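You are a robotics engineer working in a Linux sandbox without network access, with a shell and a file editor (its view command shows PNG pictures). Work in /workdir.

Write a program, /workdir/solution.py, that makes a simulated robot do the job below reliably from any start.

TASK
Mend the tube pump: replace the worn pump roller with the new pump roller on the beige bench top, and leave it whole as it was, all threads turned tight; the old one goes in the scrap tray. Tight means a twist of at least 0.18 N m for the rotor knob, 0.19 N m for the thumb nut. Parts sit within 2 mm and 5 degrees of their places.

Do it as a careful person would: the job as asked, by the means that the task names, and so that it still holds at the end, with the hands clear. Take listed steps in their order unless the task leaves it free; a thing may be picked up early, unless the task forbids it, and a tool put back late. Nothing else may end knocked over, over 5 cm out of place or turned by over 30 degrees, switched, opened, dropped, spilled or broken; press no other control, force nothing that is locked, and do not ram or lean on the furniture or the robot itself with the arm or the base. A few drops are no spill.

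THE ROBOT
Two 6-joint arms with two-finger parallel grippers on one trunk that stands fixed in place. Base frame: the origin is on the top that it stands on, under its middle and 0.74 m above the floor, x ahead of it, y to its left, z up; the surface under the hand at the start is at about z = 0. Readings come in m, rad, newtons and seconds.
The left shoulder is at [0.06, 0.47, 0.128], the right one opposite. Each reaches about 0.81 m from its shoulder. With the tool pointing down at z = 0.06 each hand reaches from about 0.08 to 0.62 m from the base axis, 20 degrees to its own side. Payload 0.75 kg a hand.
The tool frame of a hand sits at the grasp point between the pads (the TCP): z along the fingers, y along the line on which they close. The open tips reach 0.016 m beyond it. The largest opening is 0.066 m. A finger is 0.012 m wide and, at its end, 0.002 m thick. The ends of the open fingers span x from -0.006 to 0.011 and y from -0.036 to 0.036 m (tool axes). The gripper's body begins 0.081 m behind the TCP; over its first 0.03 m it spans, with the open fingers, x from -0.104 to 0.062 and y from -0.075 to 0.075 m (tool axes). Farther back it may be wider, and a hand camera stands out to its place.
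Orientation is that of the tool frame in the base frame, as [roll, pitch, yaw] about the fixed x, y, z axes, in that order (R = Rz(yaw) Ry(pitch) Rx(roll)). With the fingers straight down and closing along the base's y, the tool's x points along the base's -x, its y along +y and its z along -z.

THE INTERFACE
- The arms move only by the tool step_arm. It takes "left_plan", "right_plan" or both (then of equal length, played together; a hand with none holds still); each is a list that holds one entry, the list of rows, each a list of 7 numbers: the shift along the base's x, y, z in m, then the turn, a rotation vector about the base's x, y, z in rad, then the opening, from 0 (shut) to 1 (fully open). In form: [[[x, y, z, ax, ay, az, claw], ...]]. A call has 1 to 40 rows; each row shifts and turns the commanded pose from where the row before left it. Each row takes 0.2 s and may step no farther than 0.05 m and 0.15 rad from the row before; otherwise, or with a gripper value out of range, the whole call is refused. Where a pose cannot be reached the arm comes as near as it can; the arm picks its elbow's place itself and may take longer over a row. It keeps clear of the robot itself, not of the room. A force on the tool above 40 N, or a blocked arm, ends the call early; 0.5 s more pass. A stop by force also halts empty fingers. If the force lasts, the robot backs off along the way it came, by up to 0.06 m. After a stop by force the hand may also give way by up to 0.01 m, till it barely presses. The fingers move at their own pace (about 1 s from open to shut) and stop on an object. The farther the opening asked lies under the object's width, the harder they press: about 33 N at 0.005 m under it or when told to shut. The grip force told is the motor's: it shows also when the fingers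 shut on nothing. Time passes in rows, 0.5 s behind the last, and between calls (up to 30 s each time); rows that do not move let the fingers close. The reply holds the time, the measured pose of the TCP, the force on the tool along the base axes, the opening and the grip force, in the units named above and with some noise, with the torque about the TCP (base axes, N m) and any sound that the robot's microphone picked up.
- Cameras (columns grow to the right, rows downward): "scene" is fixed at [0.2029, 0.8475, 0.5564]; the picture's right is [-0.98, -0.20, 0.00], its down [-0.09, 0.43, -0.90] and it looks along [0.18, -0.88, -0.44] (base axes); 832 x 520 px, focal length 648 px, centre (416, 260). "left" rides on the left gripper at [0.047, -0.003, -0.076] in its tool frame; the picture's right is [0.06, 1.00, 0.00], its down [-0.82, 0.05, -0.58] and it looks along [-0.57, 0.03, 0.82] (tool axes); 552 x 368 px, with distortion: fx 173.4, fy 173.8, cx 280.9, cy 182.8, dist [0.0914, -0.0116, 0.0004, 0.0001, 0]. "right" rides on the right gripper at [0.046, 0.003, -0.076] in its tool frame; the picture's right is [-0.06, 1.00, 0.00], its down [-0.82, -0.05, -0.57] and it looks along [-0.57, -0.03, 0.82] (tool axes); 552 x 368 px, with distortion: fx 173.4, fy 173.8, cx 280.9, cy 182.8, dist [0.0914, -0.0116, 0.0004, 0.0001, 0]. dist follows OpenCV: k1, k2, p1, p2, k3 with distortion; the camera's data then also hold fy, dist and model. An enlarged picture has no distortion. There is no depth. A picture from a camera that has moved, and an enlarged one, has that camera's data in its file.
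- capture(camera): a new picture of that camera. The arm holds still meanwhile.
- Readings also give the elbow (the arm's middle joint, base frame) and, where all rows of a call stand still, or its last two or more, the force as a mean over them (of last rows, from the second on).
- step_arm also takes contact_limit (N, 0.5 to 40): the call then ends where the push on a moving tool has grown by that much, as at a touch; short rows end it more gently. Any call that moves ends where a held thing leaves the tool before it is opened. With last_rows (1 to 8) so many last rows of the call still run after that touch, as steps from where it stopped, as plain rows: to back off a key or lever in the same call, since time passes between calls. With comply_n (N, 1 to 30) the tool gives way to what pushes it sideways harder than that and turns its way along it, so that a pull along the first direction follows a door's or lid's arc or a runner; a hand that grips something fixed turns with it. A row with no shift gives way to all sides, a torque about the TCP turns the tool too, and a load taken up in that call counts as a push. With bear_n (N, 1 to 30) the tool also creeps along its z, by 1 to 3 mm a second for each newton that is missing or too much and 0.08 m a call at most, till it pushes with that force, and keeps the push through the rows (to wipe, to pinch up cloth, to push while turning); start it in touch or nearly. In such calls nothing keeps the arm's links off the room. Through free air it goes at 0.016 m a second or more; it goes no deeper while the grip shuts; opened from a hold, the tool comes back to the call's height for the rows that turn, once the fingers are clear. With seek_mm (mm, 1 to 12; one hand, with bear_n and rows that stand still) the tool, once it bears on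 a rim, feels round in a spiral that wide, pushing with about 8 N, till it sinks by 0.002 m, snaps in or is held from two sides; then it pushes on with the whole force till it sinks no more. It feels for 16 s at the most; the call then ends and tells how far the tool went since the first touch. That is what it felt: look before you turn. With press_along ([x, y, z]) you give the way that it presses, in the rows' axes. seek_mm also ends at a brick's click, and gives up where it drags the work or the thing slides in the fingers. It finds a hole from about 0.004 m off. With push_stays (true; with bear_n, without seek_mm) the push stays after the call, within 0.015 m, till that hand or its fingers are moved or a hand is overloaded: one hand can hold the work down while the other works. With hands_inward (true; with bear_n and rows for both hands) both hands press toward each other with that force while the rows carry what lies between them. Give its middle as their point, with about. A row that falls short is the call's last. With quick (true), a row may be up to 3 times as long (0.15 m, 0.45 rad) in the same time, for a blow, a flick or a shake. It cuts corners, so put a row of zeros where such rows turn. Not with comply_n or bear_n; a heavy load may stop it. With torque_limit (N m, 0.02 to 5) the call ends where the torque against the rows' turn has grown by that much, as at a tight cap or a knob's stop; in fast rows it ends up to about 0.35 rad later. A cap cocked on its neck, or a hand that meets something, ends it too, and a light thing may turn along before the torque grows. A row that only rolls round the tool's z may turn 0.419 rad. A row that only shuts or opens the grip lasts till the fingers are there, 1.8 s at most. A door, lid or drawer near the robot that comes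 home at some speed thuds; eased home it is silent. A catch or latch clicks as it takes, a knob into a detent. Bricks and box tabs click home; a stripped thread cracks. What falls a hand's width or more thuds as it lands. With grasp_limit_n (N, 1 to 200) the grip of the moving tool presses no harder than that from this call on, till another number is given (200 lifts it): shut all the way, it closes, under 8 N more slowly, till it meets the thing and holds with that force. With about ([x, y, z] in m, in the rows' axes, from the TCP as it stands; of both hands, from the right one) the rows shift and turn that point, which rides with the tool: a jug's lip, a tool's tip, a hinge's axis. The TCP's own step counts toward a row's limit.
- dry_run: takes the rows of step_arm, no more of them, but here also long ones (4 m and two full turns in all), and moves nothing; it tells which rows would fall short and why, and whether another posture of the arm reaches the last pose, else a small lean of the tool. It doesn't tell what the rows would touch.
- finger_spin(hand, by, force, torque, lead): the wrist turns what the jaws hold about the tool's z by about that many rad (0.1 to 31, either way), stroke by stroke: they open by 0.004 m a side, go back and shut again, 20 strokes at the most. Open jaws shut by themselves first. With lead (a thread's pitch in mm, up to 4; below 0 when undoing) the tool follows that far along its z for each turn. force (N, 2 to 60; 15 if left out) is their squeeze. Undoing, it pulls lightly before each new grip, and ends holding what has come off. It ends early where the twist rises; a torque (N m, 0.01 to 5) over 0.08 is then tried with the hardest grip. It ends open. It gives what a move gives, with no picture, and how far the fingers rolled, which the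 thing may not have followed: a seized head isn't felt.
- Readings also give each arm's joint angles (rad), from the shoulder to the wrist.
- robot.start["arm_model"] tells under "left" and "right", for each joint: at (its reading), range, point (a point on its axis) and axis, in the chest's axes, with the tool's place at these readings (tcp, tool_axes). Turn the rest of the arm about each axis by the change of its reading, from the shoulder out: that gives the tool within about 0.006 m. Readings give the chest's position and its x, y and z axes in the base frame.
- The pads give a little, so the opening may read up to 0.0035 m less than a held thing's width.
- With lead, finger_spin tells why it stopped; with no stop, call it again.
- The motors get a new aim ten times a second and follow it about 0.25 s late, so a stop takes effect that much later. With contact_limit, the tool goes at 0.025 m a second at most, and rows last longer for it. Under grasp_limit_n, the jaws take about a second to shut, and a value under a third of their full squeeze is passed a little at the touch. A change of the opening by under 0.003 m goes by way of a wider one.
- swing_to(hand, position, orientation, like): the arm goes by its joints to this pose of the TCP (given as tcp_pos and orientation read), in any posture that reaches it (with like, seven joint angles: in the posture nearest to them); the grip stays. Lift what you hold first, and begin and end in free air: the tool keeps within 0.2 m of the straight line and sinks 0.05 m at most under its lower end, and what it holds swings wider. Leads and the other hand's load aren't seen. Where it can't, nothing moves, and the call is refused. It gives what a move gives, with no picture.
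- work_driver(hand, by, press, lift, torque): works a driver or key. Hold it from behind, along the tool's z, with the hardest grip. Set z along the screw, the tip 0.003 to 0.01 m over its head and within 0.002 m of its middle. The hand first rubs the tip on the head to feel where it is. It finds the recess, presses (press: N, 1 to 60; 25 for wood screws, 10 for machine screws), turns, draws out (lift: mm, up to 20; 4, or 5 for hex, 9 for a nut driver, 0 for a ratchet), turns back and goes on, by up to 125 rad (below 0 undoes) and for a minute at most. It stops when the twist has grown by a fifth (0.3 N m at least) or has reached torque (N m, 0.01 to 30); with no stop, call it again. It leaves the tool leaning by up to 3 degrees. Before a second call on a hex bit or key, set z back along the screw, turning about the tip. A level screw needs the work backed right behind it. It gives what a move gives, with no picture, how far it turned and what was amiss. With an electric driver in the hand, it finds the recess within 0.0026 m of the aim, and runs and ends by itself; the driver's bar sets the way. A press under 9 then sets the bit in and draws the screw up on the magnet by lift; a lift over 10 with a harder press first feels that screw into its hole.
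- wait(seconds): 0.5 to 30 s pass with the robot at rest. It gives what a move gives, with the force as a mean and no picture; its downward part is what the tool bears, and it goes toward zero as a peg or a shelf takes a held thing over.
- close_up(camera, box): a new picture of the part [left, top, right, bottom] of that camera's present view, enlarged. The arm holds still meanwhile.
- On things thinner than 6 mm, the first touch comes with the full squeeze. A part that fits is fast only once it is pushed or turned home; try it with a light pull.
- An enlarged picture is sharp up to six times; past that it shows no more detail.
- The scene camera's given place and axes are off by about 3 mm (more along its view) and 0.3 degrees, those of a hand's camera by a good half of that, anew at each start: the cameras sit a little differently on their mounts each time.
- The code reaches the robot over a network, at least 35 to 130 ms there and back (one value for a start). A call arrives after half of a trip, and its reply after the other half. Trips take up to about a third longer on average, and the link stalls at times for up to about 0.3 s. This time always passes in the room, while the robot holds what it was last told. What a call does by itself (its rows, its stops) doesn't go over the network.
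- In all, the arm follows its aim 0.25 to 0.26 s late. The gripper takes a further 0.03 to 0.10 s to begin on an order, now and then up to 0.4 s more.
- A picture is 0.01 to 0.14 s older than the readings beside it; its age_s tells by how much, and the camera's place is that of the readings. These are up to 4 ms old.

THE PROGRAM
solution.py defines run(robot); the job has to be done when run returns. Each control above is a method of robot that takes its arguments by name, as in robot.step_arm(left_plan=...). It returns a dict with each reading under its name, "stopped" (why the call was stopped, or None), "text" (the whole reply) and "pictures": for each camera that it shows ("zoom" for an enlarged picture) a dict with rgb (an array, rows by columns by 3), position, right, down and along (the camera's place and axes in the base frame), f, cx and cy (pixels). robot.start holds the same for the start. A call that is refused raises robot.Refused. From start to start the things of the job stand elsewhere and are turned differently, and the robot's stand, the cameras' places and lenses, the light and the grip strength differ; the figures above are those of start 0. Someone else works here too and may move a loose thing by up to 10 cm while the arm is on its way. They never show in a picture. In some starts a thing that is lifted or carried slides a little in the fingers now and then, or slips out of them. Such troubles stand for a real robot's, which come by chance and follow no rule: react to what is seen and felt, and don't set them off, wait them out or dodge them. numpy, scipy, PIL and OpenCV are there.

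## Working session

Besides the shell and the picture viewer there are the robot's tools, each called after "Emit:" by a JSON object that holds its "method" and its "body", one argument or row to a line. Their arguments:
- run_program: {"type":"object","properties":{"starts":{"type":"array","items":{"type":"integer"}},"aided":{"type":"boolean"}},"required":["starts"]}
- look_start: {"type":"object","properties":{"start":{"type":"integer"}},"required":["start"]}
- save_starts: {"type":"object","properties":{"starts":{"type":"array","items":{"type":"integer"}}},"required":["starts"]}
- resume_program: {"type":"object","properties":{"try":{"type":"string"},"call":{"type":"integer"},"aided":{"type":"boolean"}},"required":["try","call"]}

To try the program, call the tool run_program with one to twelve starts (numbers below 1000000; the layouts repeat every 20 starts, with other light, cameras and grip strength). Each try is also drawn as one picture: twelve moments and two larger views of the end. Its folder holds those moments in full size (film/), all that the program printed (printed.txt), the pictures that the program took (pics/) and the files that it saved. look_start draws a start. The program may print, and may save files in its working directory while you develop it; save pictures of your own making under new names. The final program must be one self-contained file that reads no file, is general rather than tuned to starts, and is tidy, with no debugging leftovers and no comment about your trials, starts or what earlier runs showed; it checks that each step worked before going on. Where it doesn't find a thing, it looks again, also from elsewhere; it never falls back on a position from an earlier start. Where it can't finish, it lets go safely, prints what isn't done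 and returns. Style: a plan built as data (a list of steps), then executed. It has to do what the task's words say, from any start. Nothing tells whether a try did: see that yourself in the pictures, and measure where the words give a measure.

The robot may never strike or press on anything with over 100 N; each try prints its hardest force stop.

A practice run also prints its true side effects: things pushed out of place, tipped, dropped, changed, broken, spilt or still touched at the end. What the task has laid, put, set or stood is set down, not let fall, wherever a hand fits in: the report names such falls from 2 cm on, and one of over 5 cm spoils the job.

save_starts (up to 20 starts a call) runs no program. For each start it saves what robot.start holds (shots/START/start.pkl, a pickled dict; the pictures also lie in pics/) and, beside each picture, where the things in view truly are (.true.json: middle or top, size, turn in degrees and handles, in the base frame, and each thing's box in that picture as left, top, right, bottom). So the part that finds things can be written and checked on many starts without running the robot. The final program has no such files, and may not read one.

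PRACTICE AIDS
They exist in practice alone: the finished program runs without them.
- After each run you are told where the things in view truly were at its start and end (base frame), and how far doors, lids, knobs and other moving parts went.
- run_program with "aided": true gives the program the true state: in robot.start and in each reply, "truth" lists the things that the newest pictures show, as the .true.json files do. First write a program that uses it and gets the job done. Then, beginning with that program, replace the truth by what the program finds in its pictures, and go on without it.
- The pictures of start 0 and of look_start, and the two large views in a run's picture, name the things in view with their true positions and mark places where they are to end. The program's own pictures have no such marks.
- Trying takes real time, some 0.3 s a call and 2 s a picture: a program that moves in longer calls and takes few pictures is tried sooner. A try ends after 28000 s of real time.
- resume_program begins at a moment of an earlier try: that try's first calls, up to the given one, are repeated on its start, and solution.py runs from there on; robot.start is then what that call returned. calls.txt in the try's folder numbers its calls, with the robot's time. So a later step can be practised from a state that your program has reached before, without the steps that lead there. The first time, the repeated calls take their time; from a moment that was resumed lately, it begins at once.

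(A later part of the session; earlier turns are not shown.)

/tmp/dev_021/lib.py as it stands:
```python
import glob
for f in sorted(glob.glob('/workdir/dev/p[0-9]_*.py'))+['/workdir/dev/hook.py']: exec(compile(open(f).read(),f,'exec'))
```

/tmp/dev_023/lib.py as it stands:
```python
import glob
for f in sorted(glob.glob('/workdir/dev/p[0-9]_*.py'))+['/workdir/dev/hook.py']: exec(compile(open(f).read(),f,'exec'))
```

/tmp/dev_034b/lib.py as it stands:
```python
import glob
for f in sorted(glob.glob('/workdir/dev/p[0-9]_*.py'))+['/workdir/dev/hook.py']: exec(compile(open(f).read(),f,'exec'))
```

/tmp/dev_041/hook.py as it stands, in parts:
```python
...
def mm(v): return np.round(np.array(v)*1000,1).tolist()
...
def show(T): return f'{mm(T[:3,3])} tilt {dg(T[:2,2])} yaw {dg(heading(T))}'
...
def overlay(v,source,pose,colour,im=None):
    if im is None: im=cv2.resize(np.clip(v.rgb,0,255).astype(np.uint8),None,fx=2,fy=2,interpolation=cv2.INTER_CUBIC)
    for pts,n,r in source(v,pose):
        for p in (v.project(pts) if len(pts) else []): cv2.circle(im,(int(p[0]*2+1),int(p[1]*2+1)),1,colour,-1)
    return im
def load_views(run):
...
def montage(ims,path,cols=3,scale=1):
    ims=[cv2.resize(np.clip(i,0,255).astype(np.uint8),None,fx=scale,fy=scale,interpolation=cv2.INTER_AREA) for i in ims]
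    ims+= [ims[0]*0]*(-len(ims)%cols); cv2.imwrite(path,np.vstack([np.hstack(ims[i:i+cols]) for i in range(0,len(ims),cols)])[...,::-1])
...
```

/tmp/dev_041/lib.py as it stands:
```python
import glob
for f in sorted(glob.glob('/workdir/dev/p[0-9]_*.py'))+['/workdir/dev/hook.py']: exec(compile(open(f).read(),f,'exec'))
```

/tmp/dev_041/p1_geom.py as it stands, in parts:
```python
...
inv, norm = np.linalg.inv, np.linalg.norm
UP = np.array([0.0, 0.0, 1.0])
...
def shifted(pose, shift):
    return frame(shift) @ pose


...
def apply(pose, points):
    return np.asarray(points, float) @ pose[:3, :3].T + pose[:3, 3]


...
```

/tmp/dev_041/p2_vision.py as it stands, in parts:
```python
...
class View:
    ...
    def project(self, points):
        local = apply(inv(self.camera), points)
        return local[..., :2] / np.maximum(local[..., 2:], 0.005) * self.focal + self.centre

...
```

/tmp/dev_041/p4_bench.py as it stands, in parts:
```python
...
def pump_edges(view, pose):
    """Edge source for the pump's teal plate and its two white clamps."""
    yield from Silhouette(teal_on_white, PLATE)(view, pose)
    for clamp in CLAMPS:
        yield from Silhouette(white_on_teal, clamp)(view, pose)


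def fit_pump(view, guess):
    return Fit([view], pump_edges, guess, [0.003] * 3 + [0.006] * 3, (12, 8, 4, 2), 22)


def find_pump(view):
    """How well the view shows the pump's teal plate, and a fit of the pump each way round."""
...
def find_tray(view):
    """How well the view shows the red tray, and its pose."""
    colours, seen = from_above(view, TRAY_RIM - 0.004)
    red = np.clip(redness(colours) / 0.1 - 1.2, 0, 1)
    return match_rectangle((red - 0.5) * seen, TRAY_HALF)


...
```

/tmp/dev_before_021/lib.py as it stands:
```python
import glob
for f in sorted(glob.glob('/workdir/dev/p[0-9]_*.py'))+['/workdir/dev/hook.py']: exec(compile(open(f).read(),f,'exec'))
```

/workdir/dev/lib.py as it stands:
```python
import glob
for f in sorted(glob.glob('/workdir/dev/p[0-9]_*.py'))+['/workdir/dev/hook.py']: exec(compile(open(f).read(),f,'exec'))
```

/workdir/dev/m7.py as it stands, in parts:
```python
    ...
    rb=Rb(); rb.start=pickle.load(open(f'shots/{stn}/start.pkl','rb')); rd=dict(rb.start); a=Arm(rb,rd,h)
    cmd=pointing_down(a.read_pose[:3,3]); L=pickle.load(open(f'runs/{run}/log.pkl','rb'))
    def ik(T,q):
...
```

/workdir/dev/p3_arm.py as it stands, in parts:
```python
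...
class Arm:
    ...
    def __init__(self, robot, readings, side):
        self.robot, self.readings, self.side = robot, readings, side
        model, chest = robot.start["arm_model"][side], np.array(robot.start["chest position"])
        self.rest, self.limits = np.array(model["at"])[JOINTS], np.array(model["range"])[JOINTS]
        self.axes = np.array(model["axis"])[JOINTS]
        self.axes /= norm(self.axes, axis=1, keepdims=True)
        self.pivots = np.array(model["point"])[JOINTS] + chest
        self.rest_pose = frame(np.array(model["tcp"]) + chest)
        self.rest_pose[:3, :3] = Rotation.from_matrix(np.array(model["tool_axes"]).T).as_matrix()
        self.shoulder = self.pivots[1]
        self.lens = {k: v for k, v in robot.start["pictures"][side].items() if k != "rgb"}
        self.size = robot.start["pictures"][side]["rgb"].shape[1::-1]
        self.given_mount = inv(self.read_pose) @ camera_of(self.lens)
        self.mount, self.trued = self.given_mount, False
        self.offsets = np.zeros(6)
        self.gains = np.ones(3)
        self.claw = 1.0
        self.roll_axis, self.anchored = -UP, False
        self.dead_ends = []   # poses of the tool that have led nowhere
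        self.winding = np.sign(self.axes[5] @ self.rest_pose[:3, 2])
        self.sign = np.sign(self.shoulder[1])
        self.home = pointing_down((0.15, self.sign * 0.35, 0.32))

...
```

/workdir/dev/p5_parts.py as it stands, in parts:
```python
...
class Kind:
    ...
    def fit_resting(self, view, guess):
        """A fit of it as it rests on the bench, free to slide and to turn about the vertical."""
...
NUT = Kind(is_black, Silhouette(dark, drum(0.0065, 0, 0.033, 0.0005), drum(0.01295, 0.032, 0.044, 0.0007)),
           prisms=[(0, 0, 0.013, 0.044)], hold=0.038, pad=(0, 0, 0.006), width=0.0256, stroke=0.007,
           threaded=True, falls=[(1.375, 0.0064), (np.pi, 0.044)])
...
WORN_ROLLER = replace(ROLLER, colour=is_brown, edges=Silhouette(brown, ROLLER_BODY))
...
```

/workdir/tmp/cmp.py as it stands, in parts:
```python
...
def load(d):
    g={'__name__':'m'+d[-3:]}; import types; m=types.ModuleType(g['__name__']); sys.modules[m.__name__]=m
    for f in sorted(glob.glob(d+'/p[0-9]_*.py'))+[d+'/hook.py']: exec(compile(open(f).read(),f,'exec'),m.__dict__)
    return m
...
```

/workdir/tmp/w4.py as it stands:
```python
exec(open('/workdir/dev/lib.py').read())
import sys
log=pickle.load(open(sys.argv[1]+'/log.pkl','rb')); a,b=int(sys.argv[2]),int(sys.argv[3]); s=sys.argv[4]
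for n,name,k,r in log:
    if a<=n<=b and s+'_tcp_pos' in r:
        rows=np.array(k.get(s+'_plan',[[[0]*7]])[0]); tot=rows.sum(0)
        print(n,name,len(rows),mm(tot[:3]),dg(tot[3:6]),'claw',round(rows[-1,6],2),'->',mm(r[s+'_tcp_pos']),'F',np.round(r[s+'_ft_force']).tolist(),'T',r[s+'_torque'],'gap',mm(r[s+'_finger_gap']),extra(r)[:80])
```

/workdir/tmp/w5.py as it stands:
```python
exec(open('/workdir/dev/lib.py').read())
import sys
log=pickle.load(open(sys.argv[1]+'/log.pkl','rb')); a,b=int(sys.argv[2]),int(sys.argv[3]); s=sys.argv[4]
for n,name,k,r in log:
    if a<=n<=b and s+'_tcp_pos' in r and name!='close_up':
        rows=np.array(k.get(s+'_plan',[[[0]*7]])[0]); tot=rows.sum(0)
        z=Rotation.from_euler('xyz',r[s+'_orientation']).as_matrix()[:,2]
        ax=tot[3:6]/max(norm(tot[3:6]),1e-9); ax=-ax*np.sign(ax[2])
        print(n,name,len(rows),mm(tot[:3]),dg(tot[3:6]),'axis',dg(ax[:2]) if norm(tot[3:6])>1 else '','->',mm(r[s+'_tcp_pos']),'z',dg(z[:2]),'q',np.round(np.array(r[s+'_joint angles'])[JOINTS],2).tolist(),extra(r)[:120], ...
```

View /workdir/tmp/a.png

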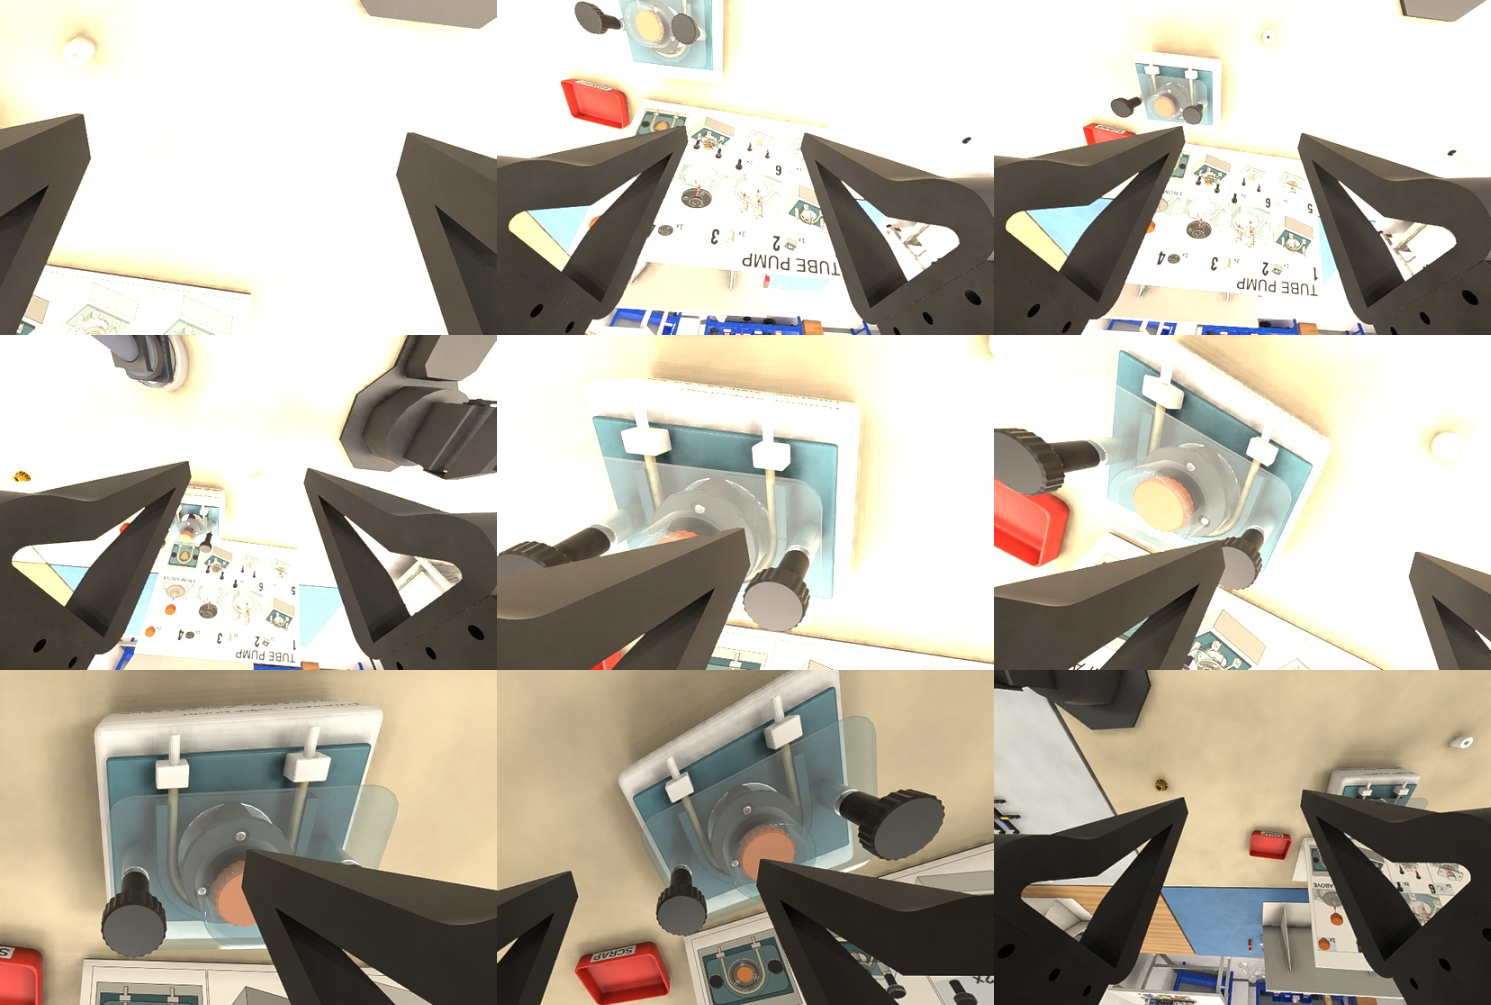

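```bash
cd /workdir; sed -n 350,380p runs/041_start455/trace.txt | cut -c1-170 | grep -v "fit_resting"; python3 tmp/w4.py runs/041_start455 464 484 left | cut -c1-190; python3 tmp/w5.py runs/041_start455 473 478 left | cut -c1-190;  python3 - <<'E'
import pickle
for n,name,k,r in pickle.load(open('/workdir/runs/041_start455/log.pkl','rb')):
    if n==477: print(r['text'][:900])
E
```

```text
      v100 fit_held 0.70/69 moved [0.1, -0.0, -0.2] [0.2, -0.3, 0.0]
      v100 fit_held 0.63/62 moved [0.3, -0.1, -0.5] [-0.2, -1.1, -0.0]
      v100 fit_held 0.59/57 moved [0.3, 0.1, 0.7] [-0.1, 1.1, -0.0]
      v100 fit_held 0.50/51 moved [0.3, -0.0, -0.2] [-0.6, -0.6, -0.0]
      v100 fit_held 0.56/53 moved [0.4, 0.2, 1.4] [-0.4, 3.1, -0.1]
      v100 fit_held 0.69/68 moved [0.1, 0.1, 0.1] [0.2, -0.0, 0.0]
      v101 fit_pump 0.85/164 moved [-0.0, -0.2, -0.1] [0.0, 0.0, 0.0]
      v102 fit_held 0.66/65 moved [0.1, 0.1, 0.0] [0.2, -0.4, 0.0]
      v102 fit_held 0.68/67 moved [0.1, 0.2, 0.1] [0.2, -0.5, -0.0]
      v102 fit_held 0.62/61 moved [0.2, 0.1, -0.3] [0.0, -1.1, 0.0]
      v102 fit_held 0.68/65 moved [0.3, 0.2, 0.9] [0.1, 0.7, -0.0]
      v102 fit_held 0.57/58 moved [0.3, -0.1, -0.2] [-0.8, -0.8, 0.0]
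      v102 fit_held 0.60/57 moved [0.4, 0.3, 1.6] [-0.4, 3.2, -0.1]
      v102 fit_held 0.69/68 moved [0.1, 0.1, 0.1] [0.3, -0.3, 0.0]
   ! 477 stopped in row 1 (left hand): the force on the tool passed its limit at 40 N (the readings are from after the stop); the commanded pose is now the measured one s
[473-477 t624] lower(left knob) RAISED Trouble stopped in row 1 (left hand): the force on the tool passed its limit at 40 N (the readings are from after the stop); the co
[471-477 t624] touch_down(left knob) RAISED Trouble stopped in row 1 (left hand): the force on the tool passed its limit at 40 N (the readings are from after the stop); t
[464-477 t624] insert(left knob) RAISED Trouble stopped in row 1 (left hand): the force on the tool passed its limit at 40 N (the readings are from after the stop); the c
Trouble: stopped in row 1 (left hand): the force on the tool passed its limit at 40 N (the readings are from after the stop); the commanded pose is now the measured one
[477-480 t626] comes_up(left) True F[-1.0, 2.0, -2.0] gap 26.0
[480-480 t626] parking_spot(left knob) [384.0, 272.0, 0.0] tilt [0.0, 0.0] yaw 96.1 F[-1.0, 2.0, -2.0] gap 26.0
      clutter 0
      v104 fit_held 0.65/64 moved [-0.4, -0.2, 0.2] [-0.1, 0.4, -0.0]
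      v104 fit_held 0.66/65 moved [-0.4, -0.2, 0.2] [-0.1, 0.4, -0.0]
      v104 fit_held 0.66/65 moved [-0.4, -0.2, -0.3] [-0.0, -0.3, 0.0]
      v104 fit_held 0.63/61 moved [-0.4, -0.1, 0.8] [-0.3, 2.1, -0.0]
      v104 fit_held 0.61/61 moved [-0.1, -0.3, -0.1] [-0.8, -0.7, -0.0]
      v104 fit_held 0.46/45 moved [0.1, -0.0, 1.8] [-1.0, 3.3, -0.1]
      v104 fit_held 0.69/68 moved [-0.1, -0.0, -0.0] [-0.1, 0.2, -0.0]
[486-491 t640] lower(left knob) 0.0007 F[-3.0, 1.0, 10.0] gap 26.0
465 step_arm 14 [-55.3, -221.9, 127.2] [-1.2, -2.3, 4.2] claw 0.0 -> [326.4, 48.7, 162.7] F [-3.0, 3.0, -1.0] T [-0.07, -0.02, 0.03] gap 26.0 
466 step_arm 5 [0.0, 0.0, 0.0] [-6.7, -3.2, 106.5] claw 0.0 -> [327.4, 47.8, 163.4] F [-2.0, 2.0, -1.0] T [-0.04, 0.0, 0.0] gap 26.0 
469 step_arm 1 [-4.1, 3.2, -9.5] [-0.4, 2.2, -0.0] claw 0.0 -> [323.6, 49.9, 151.4] F [1.0, -2.0, 0.0] T [0.07, -0.01, 0.03] gap 26.0 
472 step_arm 1 [-0.7, 1.3, -6.3] [0.4, 0.2, -0.7] claw 0.0 -> [322.7, 50.9, 146.0] F [1.0, -2.0, 1.0] T [0.05, -0.03, -0.01] gap 26.0 
473 step_arm 1 [0.2, 0.3, -2.6] [0.1, -0.1, -0.1] claw 0.0 -> [322.7, 51.1, 143.4] F [0.0, -3.0, 1.0] T [0.06, 0.04, 0.02] gap 26.0 
474 step_arm 1 [0.2, 0.1, -2.0] [0.0, -0.1, -0.1] claw 0.0 -> [322.9, 51.2, 142.2] F [1.0, -2.0, 1.0] T [0.08, 0.02, 0.02] gap 26.0 
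475 step_arm 1 [0.0, 0.0, -2.0] [0.0, 0.0, 0.4] claw 0.0 -> [323.0, 51.7, 141.2] F [0.0, -0.0, 1.0] T [0.03, 0.01, -0.01] gap 26.0 
476 step_arm 1 [-0.1, -0.4, -2.0] [-0.1, 0.0, 0.3] claw 0.0 -> [323.6, 51.0, 137.4] F [1.0, -2.0, 1.0] T [0.05, -0.01, -0.01] gap 26.0 
477 step_arm 1 [-0.7, 0.3, -2.0] [0.1, 0.2, -0.5] claw 0.0 -> [322.3, 51.3, 136.5] F [-1.0, 2.0, -2.0] T [-0.09, -0.01, 0.0] gap 26.0 stopped in row 1 (left hand): the force on the tool pass
478 step_arm 1 [0.0, 0.0, 2.0] [0.0, 0.0, 0.0] claw 0.0 -> [321.8, 51.8, 137.5] F [-1.0, 2.0, -1.0] T [-0.07, -0.04, -0.05] gap 26.0 
479 step_arm 1 [0.0, 0.0, 2.0] [0.0, 0.0, 0.0] claw 0.0 -> [321.9, 52.1, 138.9] F [-2.0, 2.0, -2.0] T [-0.01, -0.09, 0.05] gap 26.0 
480 step_arm 1 [0.0, 0.0, 2.0] [0.0, 0.0, 0.0] claw 0.0 -> [322.2, 51.3, 141.6] F [-1.0, 2.0, -2.0] T [-0.05, 0.01, -0.01] gap 26.0 
481 step_arm 25 [60.0, 220.4, 16.7] [2.9, 4.6, -176.5] claw 0.0 -> [382.3, 269.1, 158.7] F [2.0, -2.0, -0.0] T [0.05, 0.08, 0.01] gap 26.0 
482 swing_to 1 [0, 0, 0] [0.0, 0.0, 0.0] claw 0 -> [380.6, 270.5, 158.8] F [-2.0, 1.0, -1.0] T [-0.04, -0.09, 0.01] gap 26.0 
484 step_arm 4 [1.4, 0.6, -99.3] [-2.9, -3.0, -0.9] claw 0.0 -> [381.6, 269.9, 63.0] F [0.0, -0.0, 0.0] T [0.01, 0.05, 0.01] gap 26.0 
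473 step_arm 1 [0.2, 0.3, -2.6] [0.1, -0.1, -0.1] axis  -> [322.7, 51.1, 143.4] z [0.7, 2.8] q [1.02, 0.52, 1.1, -0.04, 1.56, 2.84]  {}
474 step_arm 1 [0.2, 0.1, -2.0] [0.0, -0.1, -0.1] axis  -> [322.9, 51.2, 142.2] z [0.8, 2.8] q [1.02, 0.52, 1.1, -0.04, 1.55, 2.83]  {}
475 step_arm 1 [0.0, 0.0, -2.0] [0.0, 0.0, 0.4] axis  -> [323.0, 51.7, 141.2] z [0.8, 2.8] q [1.02, 0.52, 1.1, -0.04, 1.55, 2.83]  {}
476 step_arm 1 [-0.1, -0.4, -2.0] [-0.1, 0.0, 0.3] axis  -> [323.6, 51.0, 137.4] z [0.9, 2.6] q [1.02, 0.52, 1.12, -0.04, 1.53, 2.84]  {}
477 step_arm 1 [-0.7, 0.3, -2.0] [0.1, 0.2, -0.5] axis  -> [322.3, 51.3, 136.5] z [0.5, 2.7] q [1.02, 0.52, 1.12, -0.03, 1.53, 2.84] stopped in row 1 (left hand): the force on the tool passe
478 step_arm 1 [0.0, 0.0, 2.0] [0.0, 0.0, 0.0] axis  -> [321.8, 51.8, 137.5] z [0.4, 2.9] q [1.02, 0.52, 1.12, -0.03, 1.54, 2.84]  {}
t: 624.1
left_tcp_pos: [0.3223, 0.0513, 0.1365]
left_orientation: [-3.122, 0.044, -1.321]
left_ft_force: [-1.1, 1.6, -2.0]
left_torque: [-0.09, -0.01, 0.0]
left_finger_gap: 0.026
left_grasp_force: 21.9
left_joint angles: [1.023, 0.525, 0.0, 1.119, -0.031, 1.532, 2.845]
left_elbow: [0.1664, 0.2983, 0.3573]
right_tcp_pos: [0.1649, -0.3493, 0.3323]
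right_orientation: [-3.119, 0.078, -3.124]
right_ft_force: [-0.5, -0.6, 0.8]
right_torque: [0.01, -0.02, 0.04]
right_finger_gap: 0.0377
right_grasp_force: 0.1
right_joint angles: [0.951, -0.6, 0.0, 1.752, -0.082, 1.96, 0.901]
right_elbow: [-0.0086, -0.5661, 0.4106]
left joints allow a turn about the tool's z of: [5.76, -0.175]
chest position: [0.0001, 0.0001, 0.1279]
chest axes: [[1.0, 0.0, 0.0], [0.0, 1.0, 0.0], [0.0, 0.0, 1.0]]
stops so far: 1, the hardest at 40 N
stopped in row 1 (left hand): the force on the tool passed its limit at 40 N (the
```

```bash
cd /workdir; for s in 437 480 489; do echo == $s; grep -E "sight\(|pick\(" runs/041_start$s/trace.txt | sed -E 's/^\[[^]]*\] //; s/ F\[.*//' | tr '\n' ';' | cut -c1-900; echo; done; grep -B1 "sight(right" runs/041_start437/trace.txt | grep fit_rest | cut -c1-60 | head
```

```text
== 437
sight(left new roller) True;pick(left nut) left;sight(left left nut) True;pick(right nut) right;sight(right right nut) True;pick(guard) left;sight(left guard) True;pick(knob) left;sight(left knob) True;pick(disc) left;sight(left disc) True;pick(worn roller) right;sight(right worn roller) True;sight(left new roller) True;sight(left new roller) True;pick(new roller) left;sight(left disc) True;sight(left disc) True;pick(disc) left;sight(left knob) True;sight(left knob) True;pick(knob) left;sight(left guard) True;sight(left guard) True;pick(guard) left;sight(left left nut) True;sight(left left nut) True;pick(left nut) left;sight(right right nut) True;sight(right right nut) True;pick(right nut) right;

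== 480
sight(right new roller) True;pick(left nut) left;sight(left left nut) True;pick(right nut) left;sight(left right nut) True;pick(guard) left;sight(left guard) True;pick(knob) left;sight(left knob) True;pick(disc) left;sight(left disc) True;pick(worn roller) right;sight(right worn roller) True;sight(right new roller) True;sight(right new roller) True;pick(new roller) right;sight(left disc) True;sight(left disc) True;pick(disc) left;sight(left knob) True;sight(left knob) True;pick(knob) left;sight(left guard) True;pick(guard) RAISED Moved ;sight(left guard) True;sight(left guard) True;pick(guard) left;sight(left left nut) True;sight(left left nut) True;pick(left nut) left;sight(left right nut) True;sight(left right nut) True;pick(right nut) left;

== 489
sight(left new roller) True;pick(left nut) left;sight(left left nut) True;pick(right nut) right;sight(right right nut) True;pick(guard) left;sight(left guard) True;pick(knob) left;sight(left knob) True;pick(disc) left;sight(left disc) True;pick(worn roller) right;sight(right worn roller) True;sight(left new roller) True;sight(left new roller) True;pick(new roller) left;sight(left disc) True;sight(left disc) True;pick(disc) left;sight(left knob) True;sight(left knob) True;pick(knob) left;sight(left guard) True;sight(left guard) True;pick(guard) left;sight(left left nut) True;sight(left left nut) True;pick(left nut) left;sight(right right nut) True;sight(right right nut) False;pick(right nut) RAISED Trouble the right nut is not where it was;sight(right right nut) True;sight(right right nut) True;pick(right nut) right;sight(right right nut) True;sight(right right nut) True;sight(right right

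      v42 fit_resting 0.91/97 moved [0.2, -0.6, 0.0] [0.1, 0
      v68 fit_resting 1.00/103 moved [-0.5, 0.2, 0.2] [0.2, 
      v125 fit_resting 0.90/80 moved [0.1, 1.5, -0.1] [0.0, 
      v126 fit_resting 0.87/90 moved [-0.2, -1.3, -0.1] [0.0
```

```bash
cd /workdir; python3 - <<'E'
exec(open('/workdir/dev/lib.py').read())
def restored(rgb, clipped):
    red, green, blue = np.moveaxis(rgb, -1, 0)
    green = np.where(clipped[..., 1], np.maximum(green, 1.2 * blue), green)
    red = np.where(clipped[..., 0], np.maximum(red, 0.89 * green ** 2 / (blue + 1)), red)
    return np.dstack([red, green, blue]).astype(np.float32)
ims=[]
vs=load_views('runs/041_start409')
for i in (6,7,8,10,11,24,25):
    v=vs[i]; raw=v.shot[0]['rgb']; out=[]
    for g in (None,.58,.5):
        v.rgb=np.float32(raw*np.array([.75,.7,.58])) if g is None else restored(np.float32(raw*g),raw>=250)
        m,f=find_pump(v); out.append((round(m,2),[x.count for x in f],round(find_tray(v)[0],2)))
        if g==.58 and i in(7,10,11): ims.append(v.rgb)
    print(i,out)
vs=load_views('runs/041_start437')
for i,v in enumerate(vs):
    if v.side=='right' and v.__dict__.get('fits') and i%3==0:
        raw=v.shot[0]['rgb']; who,g,p=v.fits[0]; out=[]
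        if who!='fit_pump': continue
        for new in (0,1):
            if new: v.rgb=restored(np.float32(raw*.62),raw>=250)
            f=fit_pump(v,g); out+=[f.count,mm(apply(f.pose,UP*.11)-apply(p,UP*.11))]
        print(i,out)
for i in (42,68,125):
    v=vs[i]; raw=v.shot[0]['rgb']; v.rgb=restored(np.float32(raw*.62),raw>=250); ims.append(v.rgb); f=(WORN_ROLLER if i==68 else NUT).fit_resting(v,v.fits[0][1]); print(i,f.share,f.count)
montage(ims,'tmp/a.png',3,.9)
E
```

```text
6 [(np.float32(0.22), [0, 0], np.float32(0.85)), (np.float32(0.22), [2, 2], np.float32(0.85)), (np.float32(0.22), [3, 2], np.float32(0.85))]
7 [(np.float32(0.22), [0, 0], np.float32(0.25)), (np.float32(0.22), [0, 0], np.float32(0.25)), (np.float32(0.22), [0, 0], np.float32(0.25))]
8 [(np.float32(0.22), [0, 0], np.float32(0.26)), (np.float32(0.22), [0, 0], np.float32(0.26)), (np.float32(0.22), [0, 0], np.float32(0.26))]
10 [(np.float32(0.19), [0, 0], np.float32(0.23)), (np.float32(0.25), [125, 182], np.float32(0.23)), (np.float32(0.24), [125, 182], np.float32(0.23))]
11 [(np.float32(0.2), [0, 0], np.float32(0.32)), (np.float32(0.19), [6, 6], np.float32(0.32)), (np.float32(0.19), [4, 6], np.float32(0.32))]
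24 [(np.float32(0.2), [0, 0], np.float32(0.22)), (np.float32(0.25), [122, 180], np.float32(0.22)), (np.float32(0.24), [121, 180], np.float32(0.22))]
25 [(np.float32(0.2), [0, 0], np.float32(0.31)), (np.float32(0.18), [5, 4], np.float32(0.31)), (np.float32(0.18), [3, 3], np.float32(0.31))]
30 [163, [0.0, 0.0, 0.0], 160, [-0.0, -0.0, 0.1]]
33 [154, [0.0, 0.0, 0.0], 165, [0.0, -0.1, 0.0]]
36 [147, [0.0, 0.0, 0.0], 158, [0.0, -0.1, 0.0]]
132 [170, [0.0, 0.0, 0.0], 160, [1.4, 1.3, 4.8]]
42 0.9351851851851852 101
68 1.0 103
125 0.9213483146067416 82
```

View /workdir/tmp/a.png

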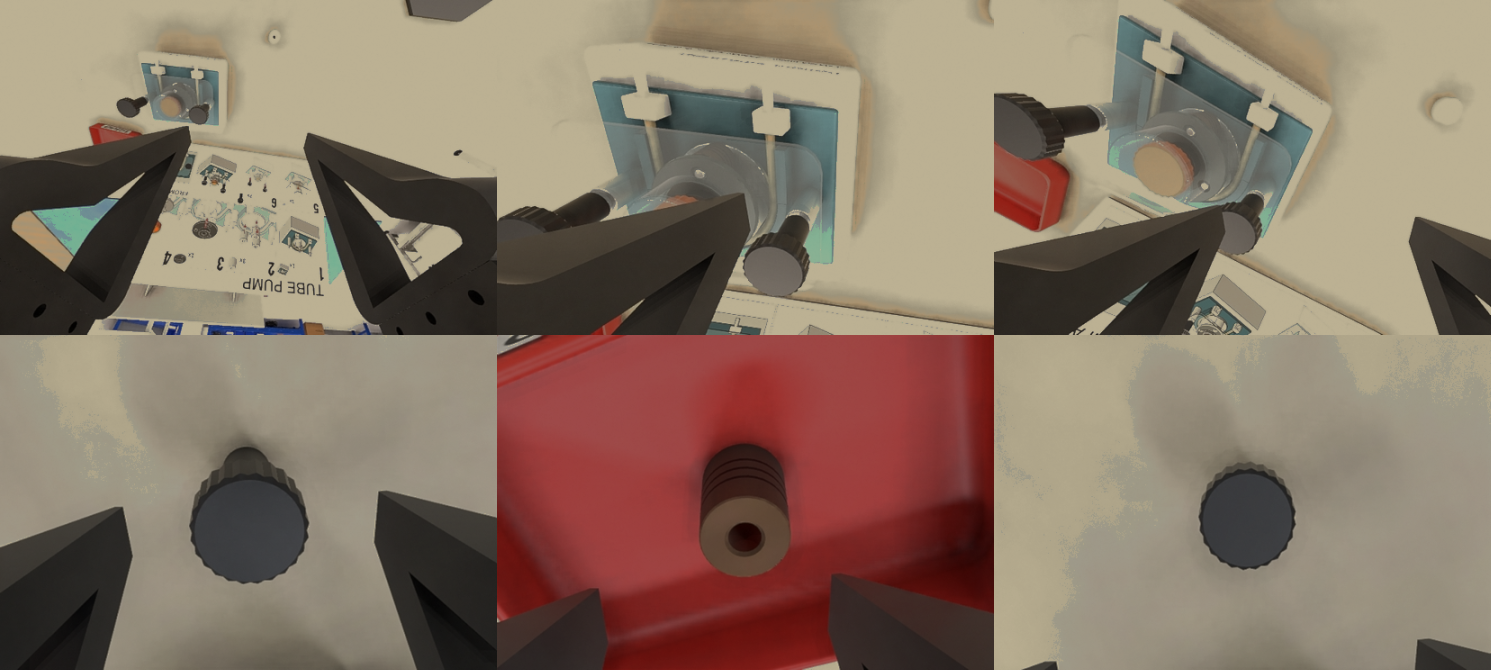

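```bash
cd /workdir; cat > tmp/z4.py <<'E'
exec(open('/workdir/dev/lib.py').read())
import glob,sys
out=[]; n=0
for run in sorted(glob.glob('runs/041_start*')):
    vs=pickle.load(open(run+'/views.pkl','rb'))
    P=[(i,v['side'],f[1],f[2]) for i,v in enumerate(vs) for f in v.get('fits',[]) if f[0]=='fit_pump']
    z=np.array([apply(p[3],UP*.072)[2]-.072 for p in P])*1000; n+=len(P)
    if len(P): print(run[-3:],len(P),'z pct',np.percentile(z,[0,10,50,90,100]).round(1),'jumps',[(P[k][0],P[k][1][0],round(z[k]-z[k-1],1)) for k in range(1,len(P)) if abs(z[k]-z[k-1])>2.2 and P[k][1]==P[k-1][1]])
E
python3 tmp/z4.py | sed 's/np.float64//g'
```

```text
342 72 z pct [-0.6 -0.3  0.6  0.9  2.1] jumps []
431 74 z pct [-0.7 -0.5 -0.2  0.1  1.1] jumps []
437 72 z pct [-0.4 -0.2  0.   0.2  0.6] jumps []
443 72 z pct [-0.6 -0.3 -0.1  0.2  1.2] jumps []
452 71 z pct [-1.4 -0.9 -0.4 -0.   0.1] jumps []
455 71 z pct [-0.6 -0.2  0.2  0.5  1.1] jumps []
460 69 z pct [-0.3 -0.1  0.   0.3  0.8] jumps []
467 76 z pct [-1.1 -0.2  0.1  0.9  1.4] jumps []
480 69 z pct [-0.8 -0.5 -0.3 -0.1  0.8] jumps []
489 74 z pct [-3.1  0.   0.5  1.3  3. ] jumps [(31, 'r', (-4.3)), (32, 'r', (4.6)), (158, 'r', (-2.2))]
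501 72 z pct [-0.8 -0.4 -0.2  0.1  0.5] jumps []
```

```bash
cd /workdir; python3 - <<'E'
exec(open('/workdir/dev/lib.py').read())
ims=[]
for run,i in (('489',31),('437',132)):
    vs=load_views('runs/041_start'+run); v=vs[i]; who,g,p=v.fits[0]
    ray=(apply(p,UP*.072)-v.camera[:3,3]); ray/=norm(ray)
    for d in (-.008,-.006,-.004,-.002,0,.002,.004,.006,.008):
        f=fit_pump(v,shifted(g,ray*d)); print(run,d,f.count,round(f.share,2),mm(apply(f.pose,UP*.072)-apply(g,UP*.072)))
    im=overlay(v,pump_edges,p,(255,0,0)); im=overlay(v,pump_edges,g if run=='489' else shifted(g,-ray*.005),(255,255,0),im); ims.append(im)
montage(ims,'tmp/a.png',2,.7)
E
```

```text
489 -0.008 183 0.73 [-0.1, -1.5, -4.3]
489 -0.006 183 0.73 [-0.1, -1.5, -4.3]
489 -0.004 183 0.73 [-0.1, -1.5, -4.3]
489 -0.002 183 0.73 [-0.1, -1.5, -4.3]
489 0 183 0.73 [-0.1, -1.5, -4.3]
489 0.002 183 0.73 [-0.1, -1.5, -4.3]
489 0.004 184 0.74 [-0.1, -1.5, -4.3]
489 0.006 184 0.74 [-0.1, -1.5, -4.3]
489 0.008 183 0.73 [-0.1, -1.5, -4.3]
437 -0.008 170 0.62 [0.3, 0.1, 0.5]
437 -0.006 170 0.62 [0.3, 0.1, 0.5]
437 -0.004 170 0.62 [0.3, 0.1, 0.5]
437 -0.002 170 0.62 [0.3, 0.1, 0.5]
437 0 170 0.62 [0.3, 0.1, 0.5]
437 0.002 170 0.62 [0.3, 0.1, 0.4]
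437 0.004 170 0.62 [0.3, 0.1, 0.4]
437 0.006 170 0.62 [0.3, 0.1, 0.4]
437 0.008 170 0.62 [0.3, 0.1, 0.4]
```

View /workdir/tmp/a.png

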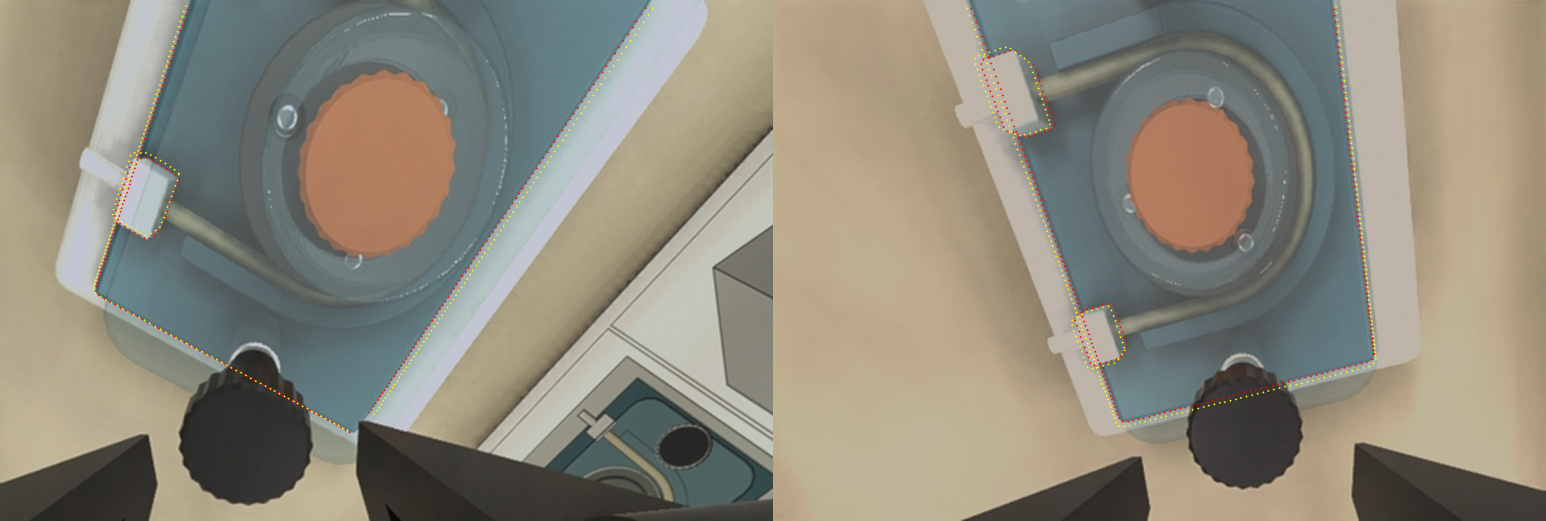

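```bash
cd /workdir; python3 - <<'E'
exec(open('/workdir/dev/lib.py').read())
vs=load_views('runs/041_start489'); ims=[]
for i in (31,32):
    v=vs[i]; who,g,p=v.fits[0]
    big=cv2.resize(np.clip(v.rgb,0,255).astype(np.uint8),None,fx=6,fy=6,interpolation=cv2.INTER_CUBIC)
    for pose,c in ((p,(255,0,0)),(g,(255,255,0))):
        for pts,n,r in pump_edges(v,pose):
            for q in (v.project(pts) if len(pts) else []): cv2.circle(big,(int(q[0]*6+3),int(q[1]*6+3)),2,c,-1)
    m=v.project(apply(p,[(0.02,0.046,0.07)]))[0]*6; x,y=int(m[0]),int(m[1]); big=cv2.copyMakeBorder(big,300,300,300,300,0); ims.append(big[y:y+600,x:x+600])
    if i==31:
        a=v.project(apply(g,[(0.02,0.046,0.07)]))[0]; print(v.rgb[int(a[1]),int(a[0])-10:int(a[0])+10].round().astype(int).tolist())
        print(v.gains)
montage(ims,'tmp/a.png',2,1)
E
```

```text
[[96, 120, 126], [95, 120, 126], [98, 122, 127], [102, 127, 133], [95, 120, 124], [98, 120, 122], [130, 151, 151], [159, 176, 176], [157, 173, 172], [155, 169, 169], [158, 173, 172], [161, 176, 174], [163, 177, 176], [165, 179, 178], [166, 180, 180], [168, 182, 181], [169, 183, 182], [169, 184, 183], [171, 186, 184], [172, 188, 187]]
[0.7631 0.7773 0.8268]
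```

View /workdir/tmp/a.png

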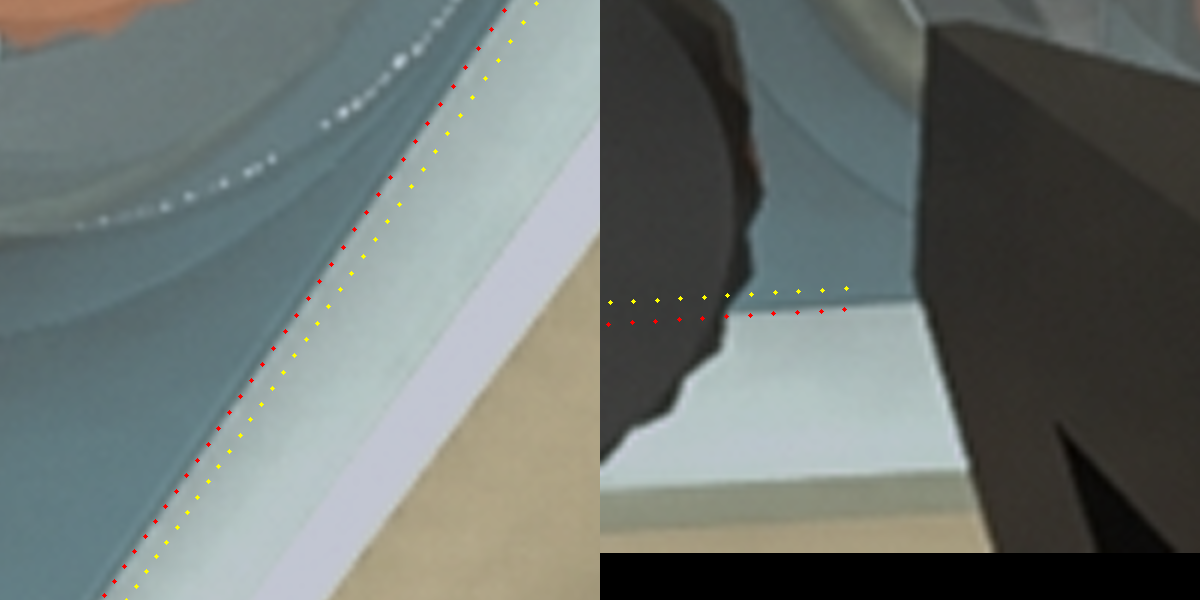

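```bash
cd /workdir; python3 - <<'E'
exec(open('/workdir/dev/lib.py').read())
for run,ii in (('041_start489',(29,30,31,32,157,158,159)),('034_start350',(50,51)),('034_start347',(143,144,145,146))):
    vs=pickle.load(open(f'runs/{run}/views.pkl','rb')); log={n:(name,k,r) for n,name,k,r in pickle.load(open(f'runs/{run}/log.pkl','rb'))}
    for i in ii:
        v=vs[i]; n=v['n']; s=v['side']; a,b,c=log[n-1],log[n],log[n+1]
        print(run,i,a[0],'t',a[2]['t'],b[2]['t'],'age',v['pic'].get('age_s'),'moved before shot',mm(np.subtract(b[2][s+'_tcp_pos'],a[2][s+'_tcp_pos'])),'cam vs tcp',mm(v['read_pose'][:3,3]-b[2][s+'_tcp_pos']),[ (f[0],mm(f[2][:3,3]-f[1][:3,3])) for f in v.get('fits',[])[:1]])
# how often is the arm still moving at a shot
import glob
D=[]
for run in glob.glob('runs/041_start*'):
    L=pickle.load(open(run+'/log.pkl','rb'))
    for a,b in zip(L,L[1:]):
        if b[1]=='close_up' and a[1]!='close_up':
            s=b[2]['camera']; D.append((norm(np.subtract(b[3][s+'_tcp_pos'],a[3][s+'_tcp_pos'])),a[1]=='swing_to'))
D=np.array(D); print(len(D),'pct',mm(np.percentile(D[:,0],[50,90,95,99,100])),'after swing',D[:,1].sum(),mm(np.percentile(D[D[:,1]>0,0],[50,90,99])))
E
```

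```text
Traceback (most recent call last):
  File "<stdin>", line 6, in <module>
KeyError: 't'
```

```bash
cd /workdir; python3 - <<'E'
exec(open('/workdir/dev/lib.py').read())
for run,ii in (('041_start489',(29,30,31,32,157,158,159)),('034_start350',(50,51)),('034_start347',(143,144,145,146))):
    vs=pickle.load(open(f'runs/{run}/views.pkl','rb')); log={n:(name,k,r) for n,name,k,r in pickle.load(open(f'runs/{run}/log.pkl','rb'))}
    for i in ii:
        v=vs[i]; n=v['n']; s=v['side']; m=n-1
        while log[m][0]=='close_up': m-=1
        a=log[m]
        print(run,i,n,a[0],m,'age',v['pic'].get('age_s'),'cam vs tcp',mm(v['read_pose'][:3,3]-a[2][s+'_tcp_pos']),[ (f[0],mm(f[2][:3,3]-f[1][:3,3])) for f in v.get('fits',[])[:1]])
print({k:v for k,v in log[n][2].items()})
import glob
D=[]
for run in glob.glob('runs/041_start*'):
    vs=pickle.load(open(run+'/views.pkl','rb')); log={n:(name,k,r) for n,name,k,r in pickle.load(open(f'{run}/log.pkl','rb'))}
    for v in vs:
        a=log[v['n']-1]
        if a[0]!='close_up': D.append((norm(v['read_pose'][:3,3]-a[2][v['side']+'_tcp_pos']),a[0]=='swing_to'))
D=np.array(D); print(len(D),'pct',mm(np.percentile(D[:,0],[50,90,95,99,100])),'after swing',D[:,1].sum(),mm(np.percentile(D[D[:,1]>0,0],[50,90,99])))
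E
```

```text
041_start489 29 123 step_arm 122 age 0.125 cam vs tcp [-0.5, 0.7, -1.0] [('fit_pump', [-2.7, 1.1, 0.0])]
041_start489 30 125 step_arm 124 age 0.137 cam vs tcp [-0.4, 0.3, 0.2] [('fit_pump', [1.2, 0.2, 0.3])]
041_start489 31 127 step_arm 126 age 0.117 cam vs tcp [-0.2, 0.2, -4.2] [('fit_pump', [-0.2, -1.3, -4.3])]
041_start489 32 129 step_arm 128 age 0.109 cam vs tcp [-0.0, 0.0, 0.3] [('fit_pump', [-0.5, 1.1, 4.6])]
041_start489 157 831 step_arm 830 age 0.107 cam vs tcp [0.1, 0.4, 1.2] [('fit_pump', [1.2, 2.5, 1.7])]
041_start489 158 840 step_arm 839 age 0.123 cam vs tcp [-0.5, -0.5, 0.1] [('fit_pump', [-1.4, -3.4, -2.2])]
041_start489 159 847 step_arm 846 age 0.13 cam vs tcp [-0.8, -0.3, -0.1] [('fit_pump', [-0.1, 0.1, -0.2])]
034_start350 50 267 step_arm 266 age 0.042 cam vs tcp [0.1, 0.4, 0.3] [('fit_pump', [2.7, -3.8, 4.1])]
034_start350 51 300 step_arm 299 age 0.043 cam vs tcp [-0.2, 0.2, 0.3] [('fit_pump', [-2.4, 3.1, -3.6])]
034_start347 143 985 step_arm 984 age 0.113 cam vs tcp [-0.1, 1.2, -1.2] [('fit_pump', [1.5, 2.9, -3.9])]
034_start347 144 986 step_arm 984 age 0.11 cam vs tcp [-0.1, 1.2, -2.2] [('fit_held', [2.3, 1.8, 1.6])]
034_start347 145 989 step_arm 988 age 0.096 cam vs tcp [0.5, 0.9, -0.0] [('fit_pump', [0.3, -0.1, 4.0])]
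034_start347 146 990 step_arm 988 age 0.093 cam vs tcp [0.5, 0.9, 0.1] [('fit_held', [0.1, -0.3, -0.5])]
{'stopped': None, 'text': '3.25 times; it has an f, cx and cy of its own', '3.25 times; it has an f, cx and cy of its own': '', 'wall': 0.7300591468811035}
1605 pct [0.8, 1.6, 1.8, 2.1, 4.2] after swing 29.0 [0.8, 1.5, 2.3]
```

```bash
cd /workdir; python3 - <<'E'
exec(open('/workdir/dev/lib.py').read())
vs=load_views('runs/041_start489'); ims=[]
for i in (156,157,158):
    v=vs[i]; who,g,p=v.fits[0]
    if who!='fit_pump': print(i,who); ims.append(overlay(v,pump_edges,vs[157].fits[0][1],(255,0,0))); continue
    f=fit_pump(v,g); print(i,f.count,f.share,show(p),np.round(v.joints,2))
    ims.append(overlay(v,pump_edges,p,(255,0,0)))
montage(ims,'tmp/a.png',3,.47)
E
grep -n "v15[5-9] fit_pump" -A1 runs/041_start489/trace.txt | cut -c1-150;  python3 tmp/w5.py runs/041_start489 828 841 right | cut -c1-170
```

```text
156 170 0.5985915492957746 [323.1, 46.5, 1.2] tilt [-0.2, -0.1] yaw -92.7 [1.07 0.72 0.54 0.03 1.81 2.84]
157 225 0.7188498402555911 [324.2, 49.0, 3.0] tilt [-0.3, 0.0] yaw -92.7 [1.06 0.84 0.33 0.06 1.96 0.86]
158 165 0.5392156862745098 [322.8, 45.5, 0.8] tilt [-0.3, -0.1] yaw -92.8 [1.08 0.69 0.75 0.03 1.65 2.84]
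595:      v156 fit_pump 0.60/170 moved [-1.1, 0.4, 0.6] [0.1, -0.0, -0.0]
596-      v156 is_home 1.00/65 moved [0.3, -0.1, -1.7] [0.1, 0.3, -0.0]
--
601:      v157 fit_pump 0.72/225 moved [-2.7, 0.8, 1.7] [0.1, -0.1, -0.1]
602-    turn right 5.70 True turns 5.19 twist 0.03 at [4.0, -1.1, 9.7] F[-0.0, -2.0, 2.0] gap 24.6
603:      v158 fit_pump 0.54/165 moved [3.8, -1.2, -2.2] [-0.0, 0.2, -0.1]
604-    turn right 5.70 True turns 4.28 twist 0.01 at [-0.1, 0.1, 9.8] F[2.0, 4.0, 0.0] gap 24.9
605:      v159 fit_pump 0.55/171 moved [-0.0, -0.1, -0.2] [-0.0, 0.0, -0.0]
606-    turn right 5.70 True turns 3.38 twist 0.01 at [0.2, 0.1, 9.2] F[2.0, 2.0, 0.0] gap 24.9
828 step_arm 5 [0.8, -0.3, 46.6] [0.8, -0.5, 0.3] axis  -> [314.6, 7.7, 207.8] z [0.2, 4.3] q [1.07, 0.72, 0.54, 0.03, 1.81, 2.84]  {}
830 step_arm 17 [0.9, 0.7, -8.8] [-0.8, -7.0, 114.3] axis [0.4, 3.5] -> [315.3, 9.0, 199.0] z [-2.4, 2.1] q [1.06, 0.84, 0.33, 0.06, 1.96, 0.86]  {}
832 step_arm 1 [1.0, 2.5, -14.0] [1.0, -2.0, -0.0] axis  -> [318.4, 12.4, 172.5] z [-1.2, 2.0] q [1.07, 0.77, 0.57, 0.04, 1.78, 0.84]  {}
833 step_arm 1 [-2.3, -1.0, 8.7] [1.0, -0.7, -0.1] axis  -> [316.6, 12.3, 181.8] z [-0.2, 3.3] q [1.07, 0.73, 0.61, 0.03, 1.76, 0.84]  {}
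834 step_arm 2 [-0.8, -0.6, -13.6] [-0.2, 0.3, -0.3] axis  -> [314.7, 10.9, 169.1] z [-0.3, 3.1] q [1.07, 0.7, 0.7, 0.03, 1.7, 0.85]  {}
835 step_arm 10 [0.0, 0.0, 0.0] [-3.0, -18.8, 211.2] axis [0.8, 5.1] -> [315.1, 10.9, 173.3] z [0.0, 3.4] q [1.07, 0.7, 0.7, 0.03, 1.7, -2.84]  {}
836 step_arm 1 [0.7, 0.5, -5.7] [0.2, -0.2, -0.0] axis  -> [315.3, 11.3, 164.9] z [-0.1, 3.1] q [1.07, 0.7, 0.72, 0.03, 1.68, -2.85]  {}
837 step_arm 1 [0.0, 0.0, 0.0] [0.0, 0.0, 0.0] axis  -> [316.1, 9.0, 163.1] z [-0.2, 2.9] q [1.07, 0.69, 0.74, 0.03, 1.66, -2.85]  {}
838 step_arm 14 [0.0, 0.0, -0.9] [5.9, 29.8, -325.1] axis [1.0, 5.2] -> [314.6, 7.6, 162.6] z [-0.4, 2.6] q [1.07, 0.69, 0.75, 0.03, 1.67, 2.84]  {}
839 step_arm 1 [0.0, 0.0, 0.0] [0.0, 0.0, 0.0] axis  -> [313.9, 11.1, 162.8] z [0.0, 3.3] q [1.08, 0.69, 0.75, 0.03, 1.65, 2.84]  {}
841 step_arm 1 [0.4, -3.3, 0.0] [-1.0, -0.1, -0.0] axis  -> [313.4, 7.7, 163.8] z [-0.0, 2.5] q [1.08, 0.69, 0.75, 0.02, 1.67, 2.85]  {}
```

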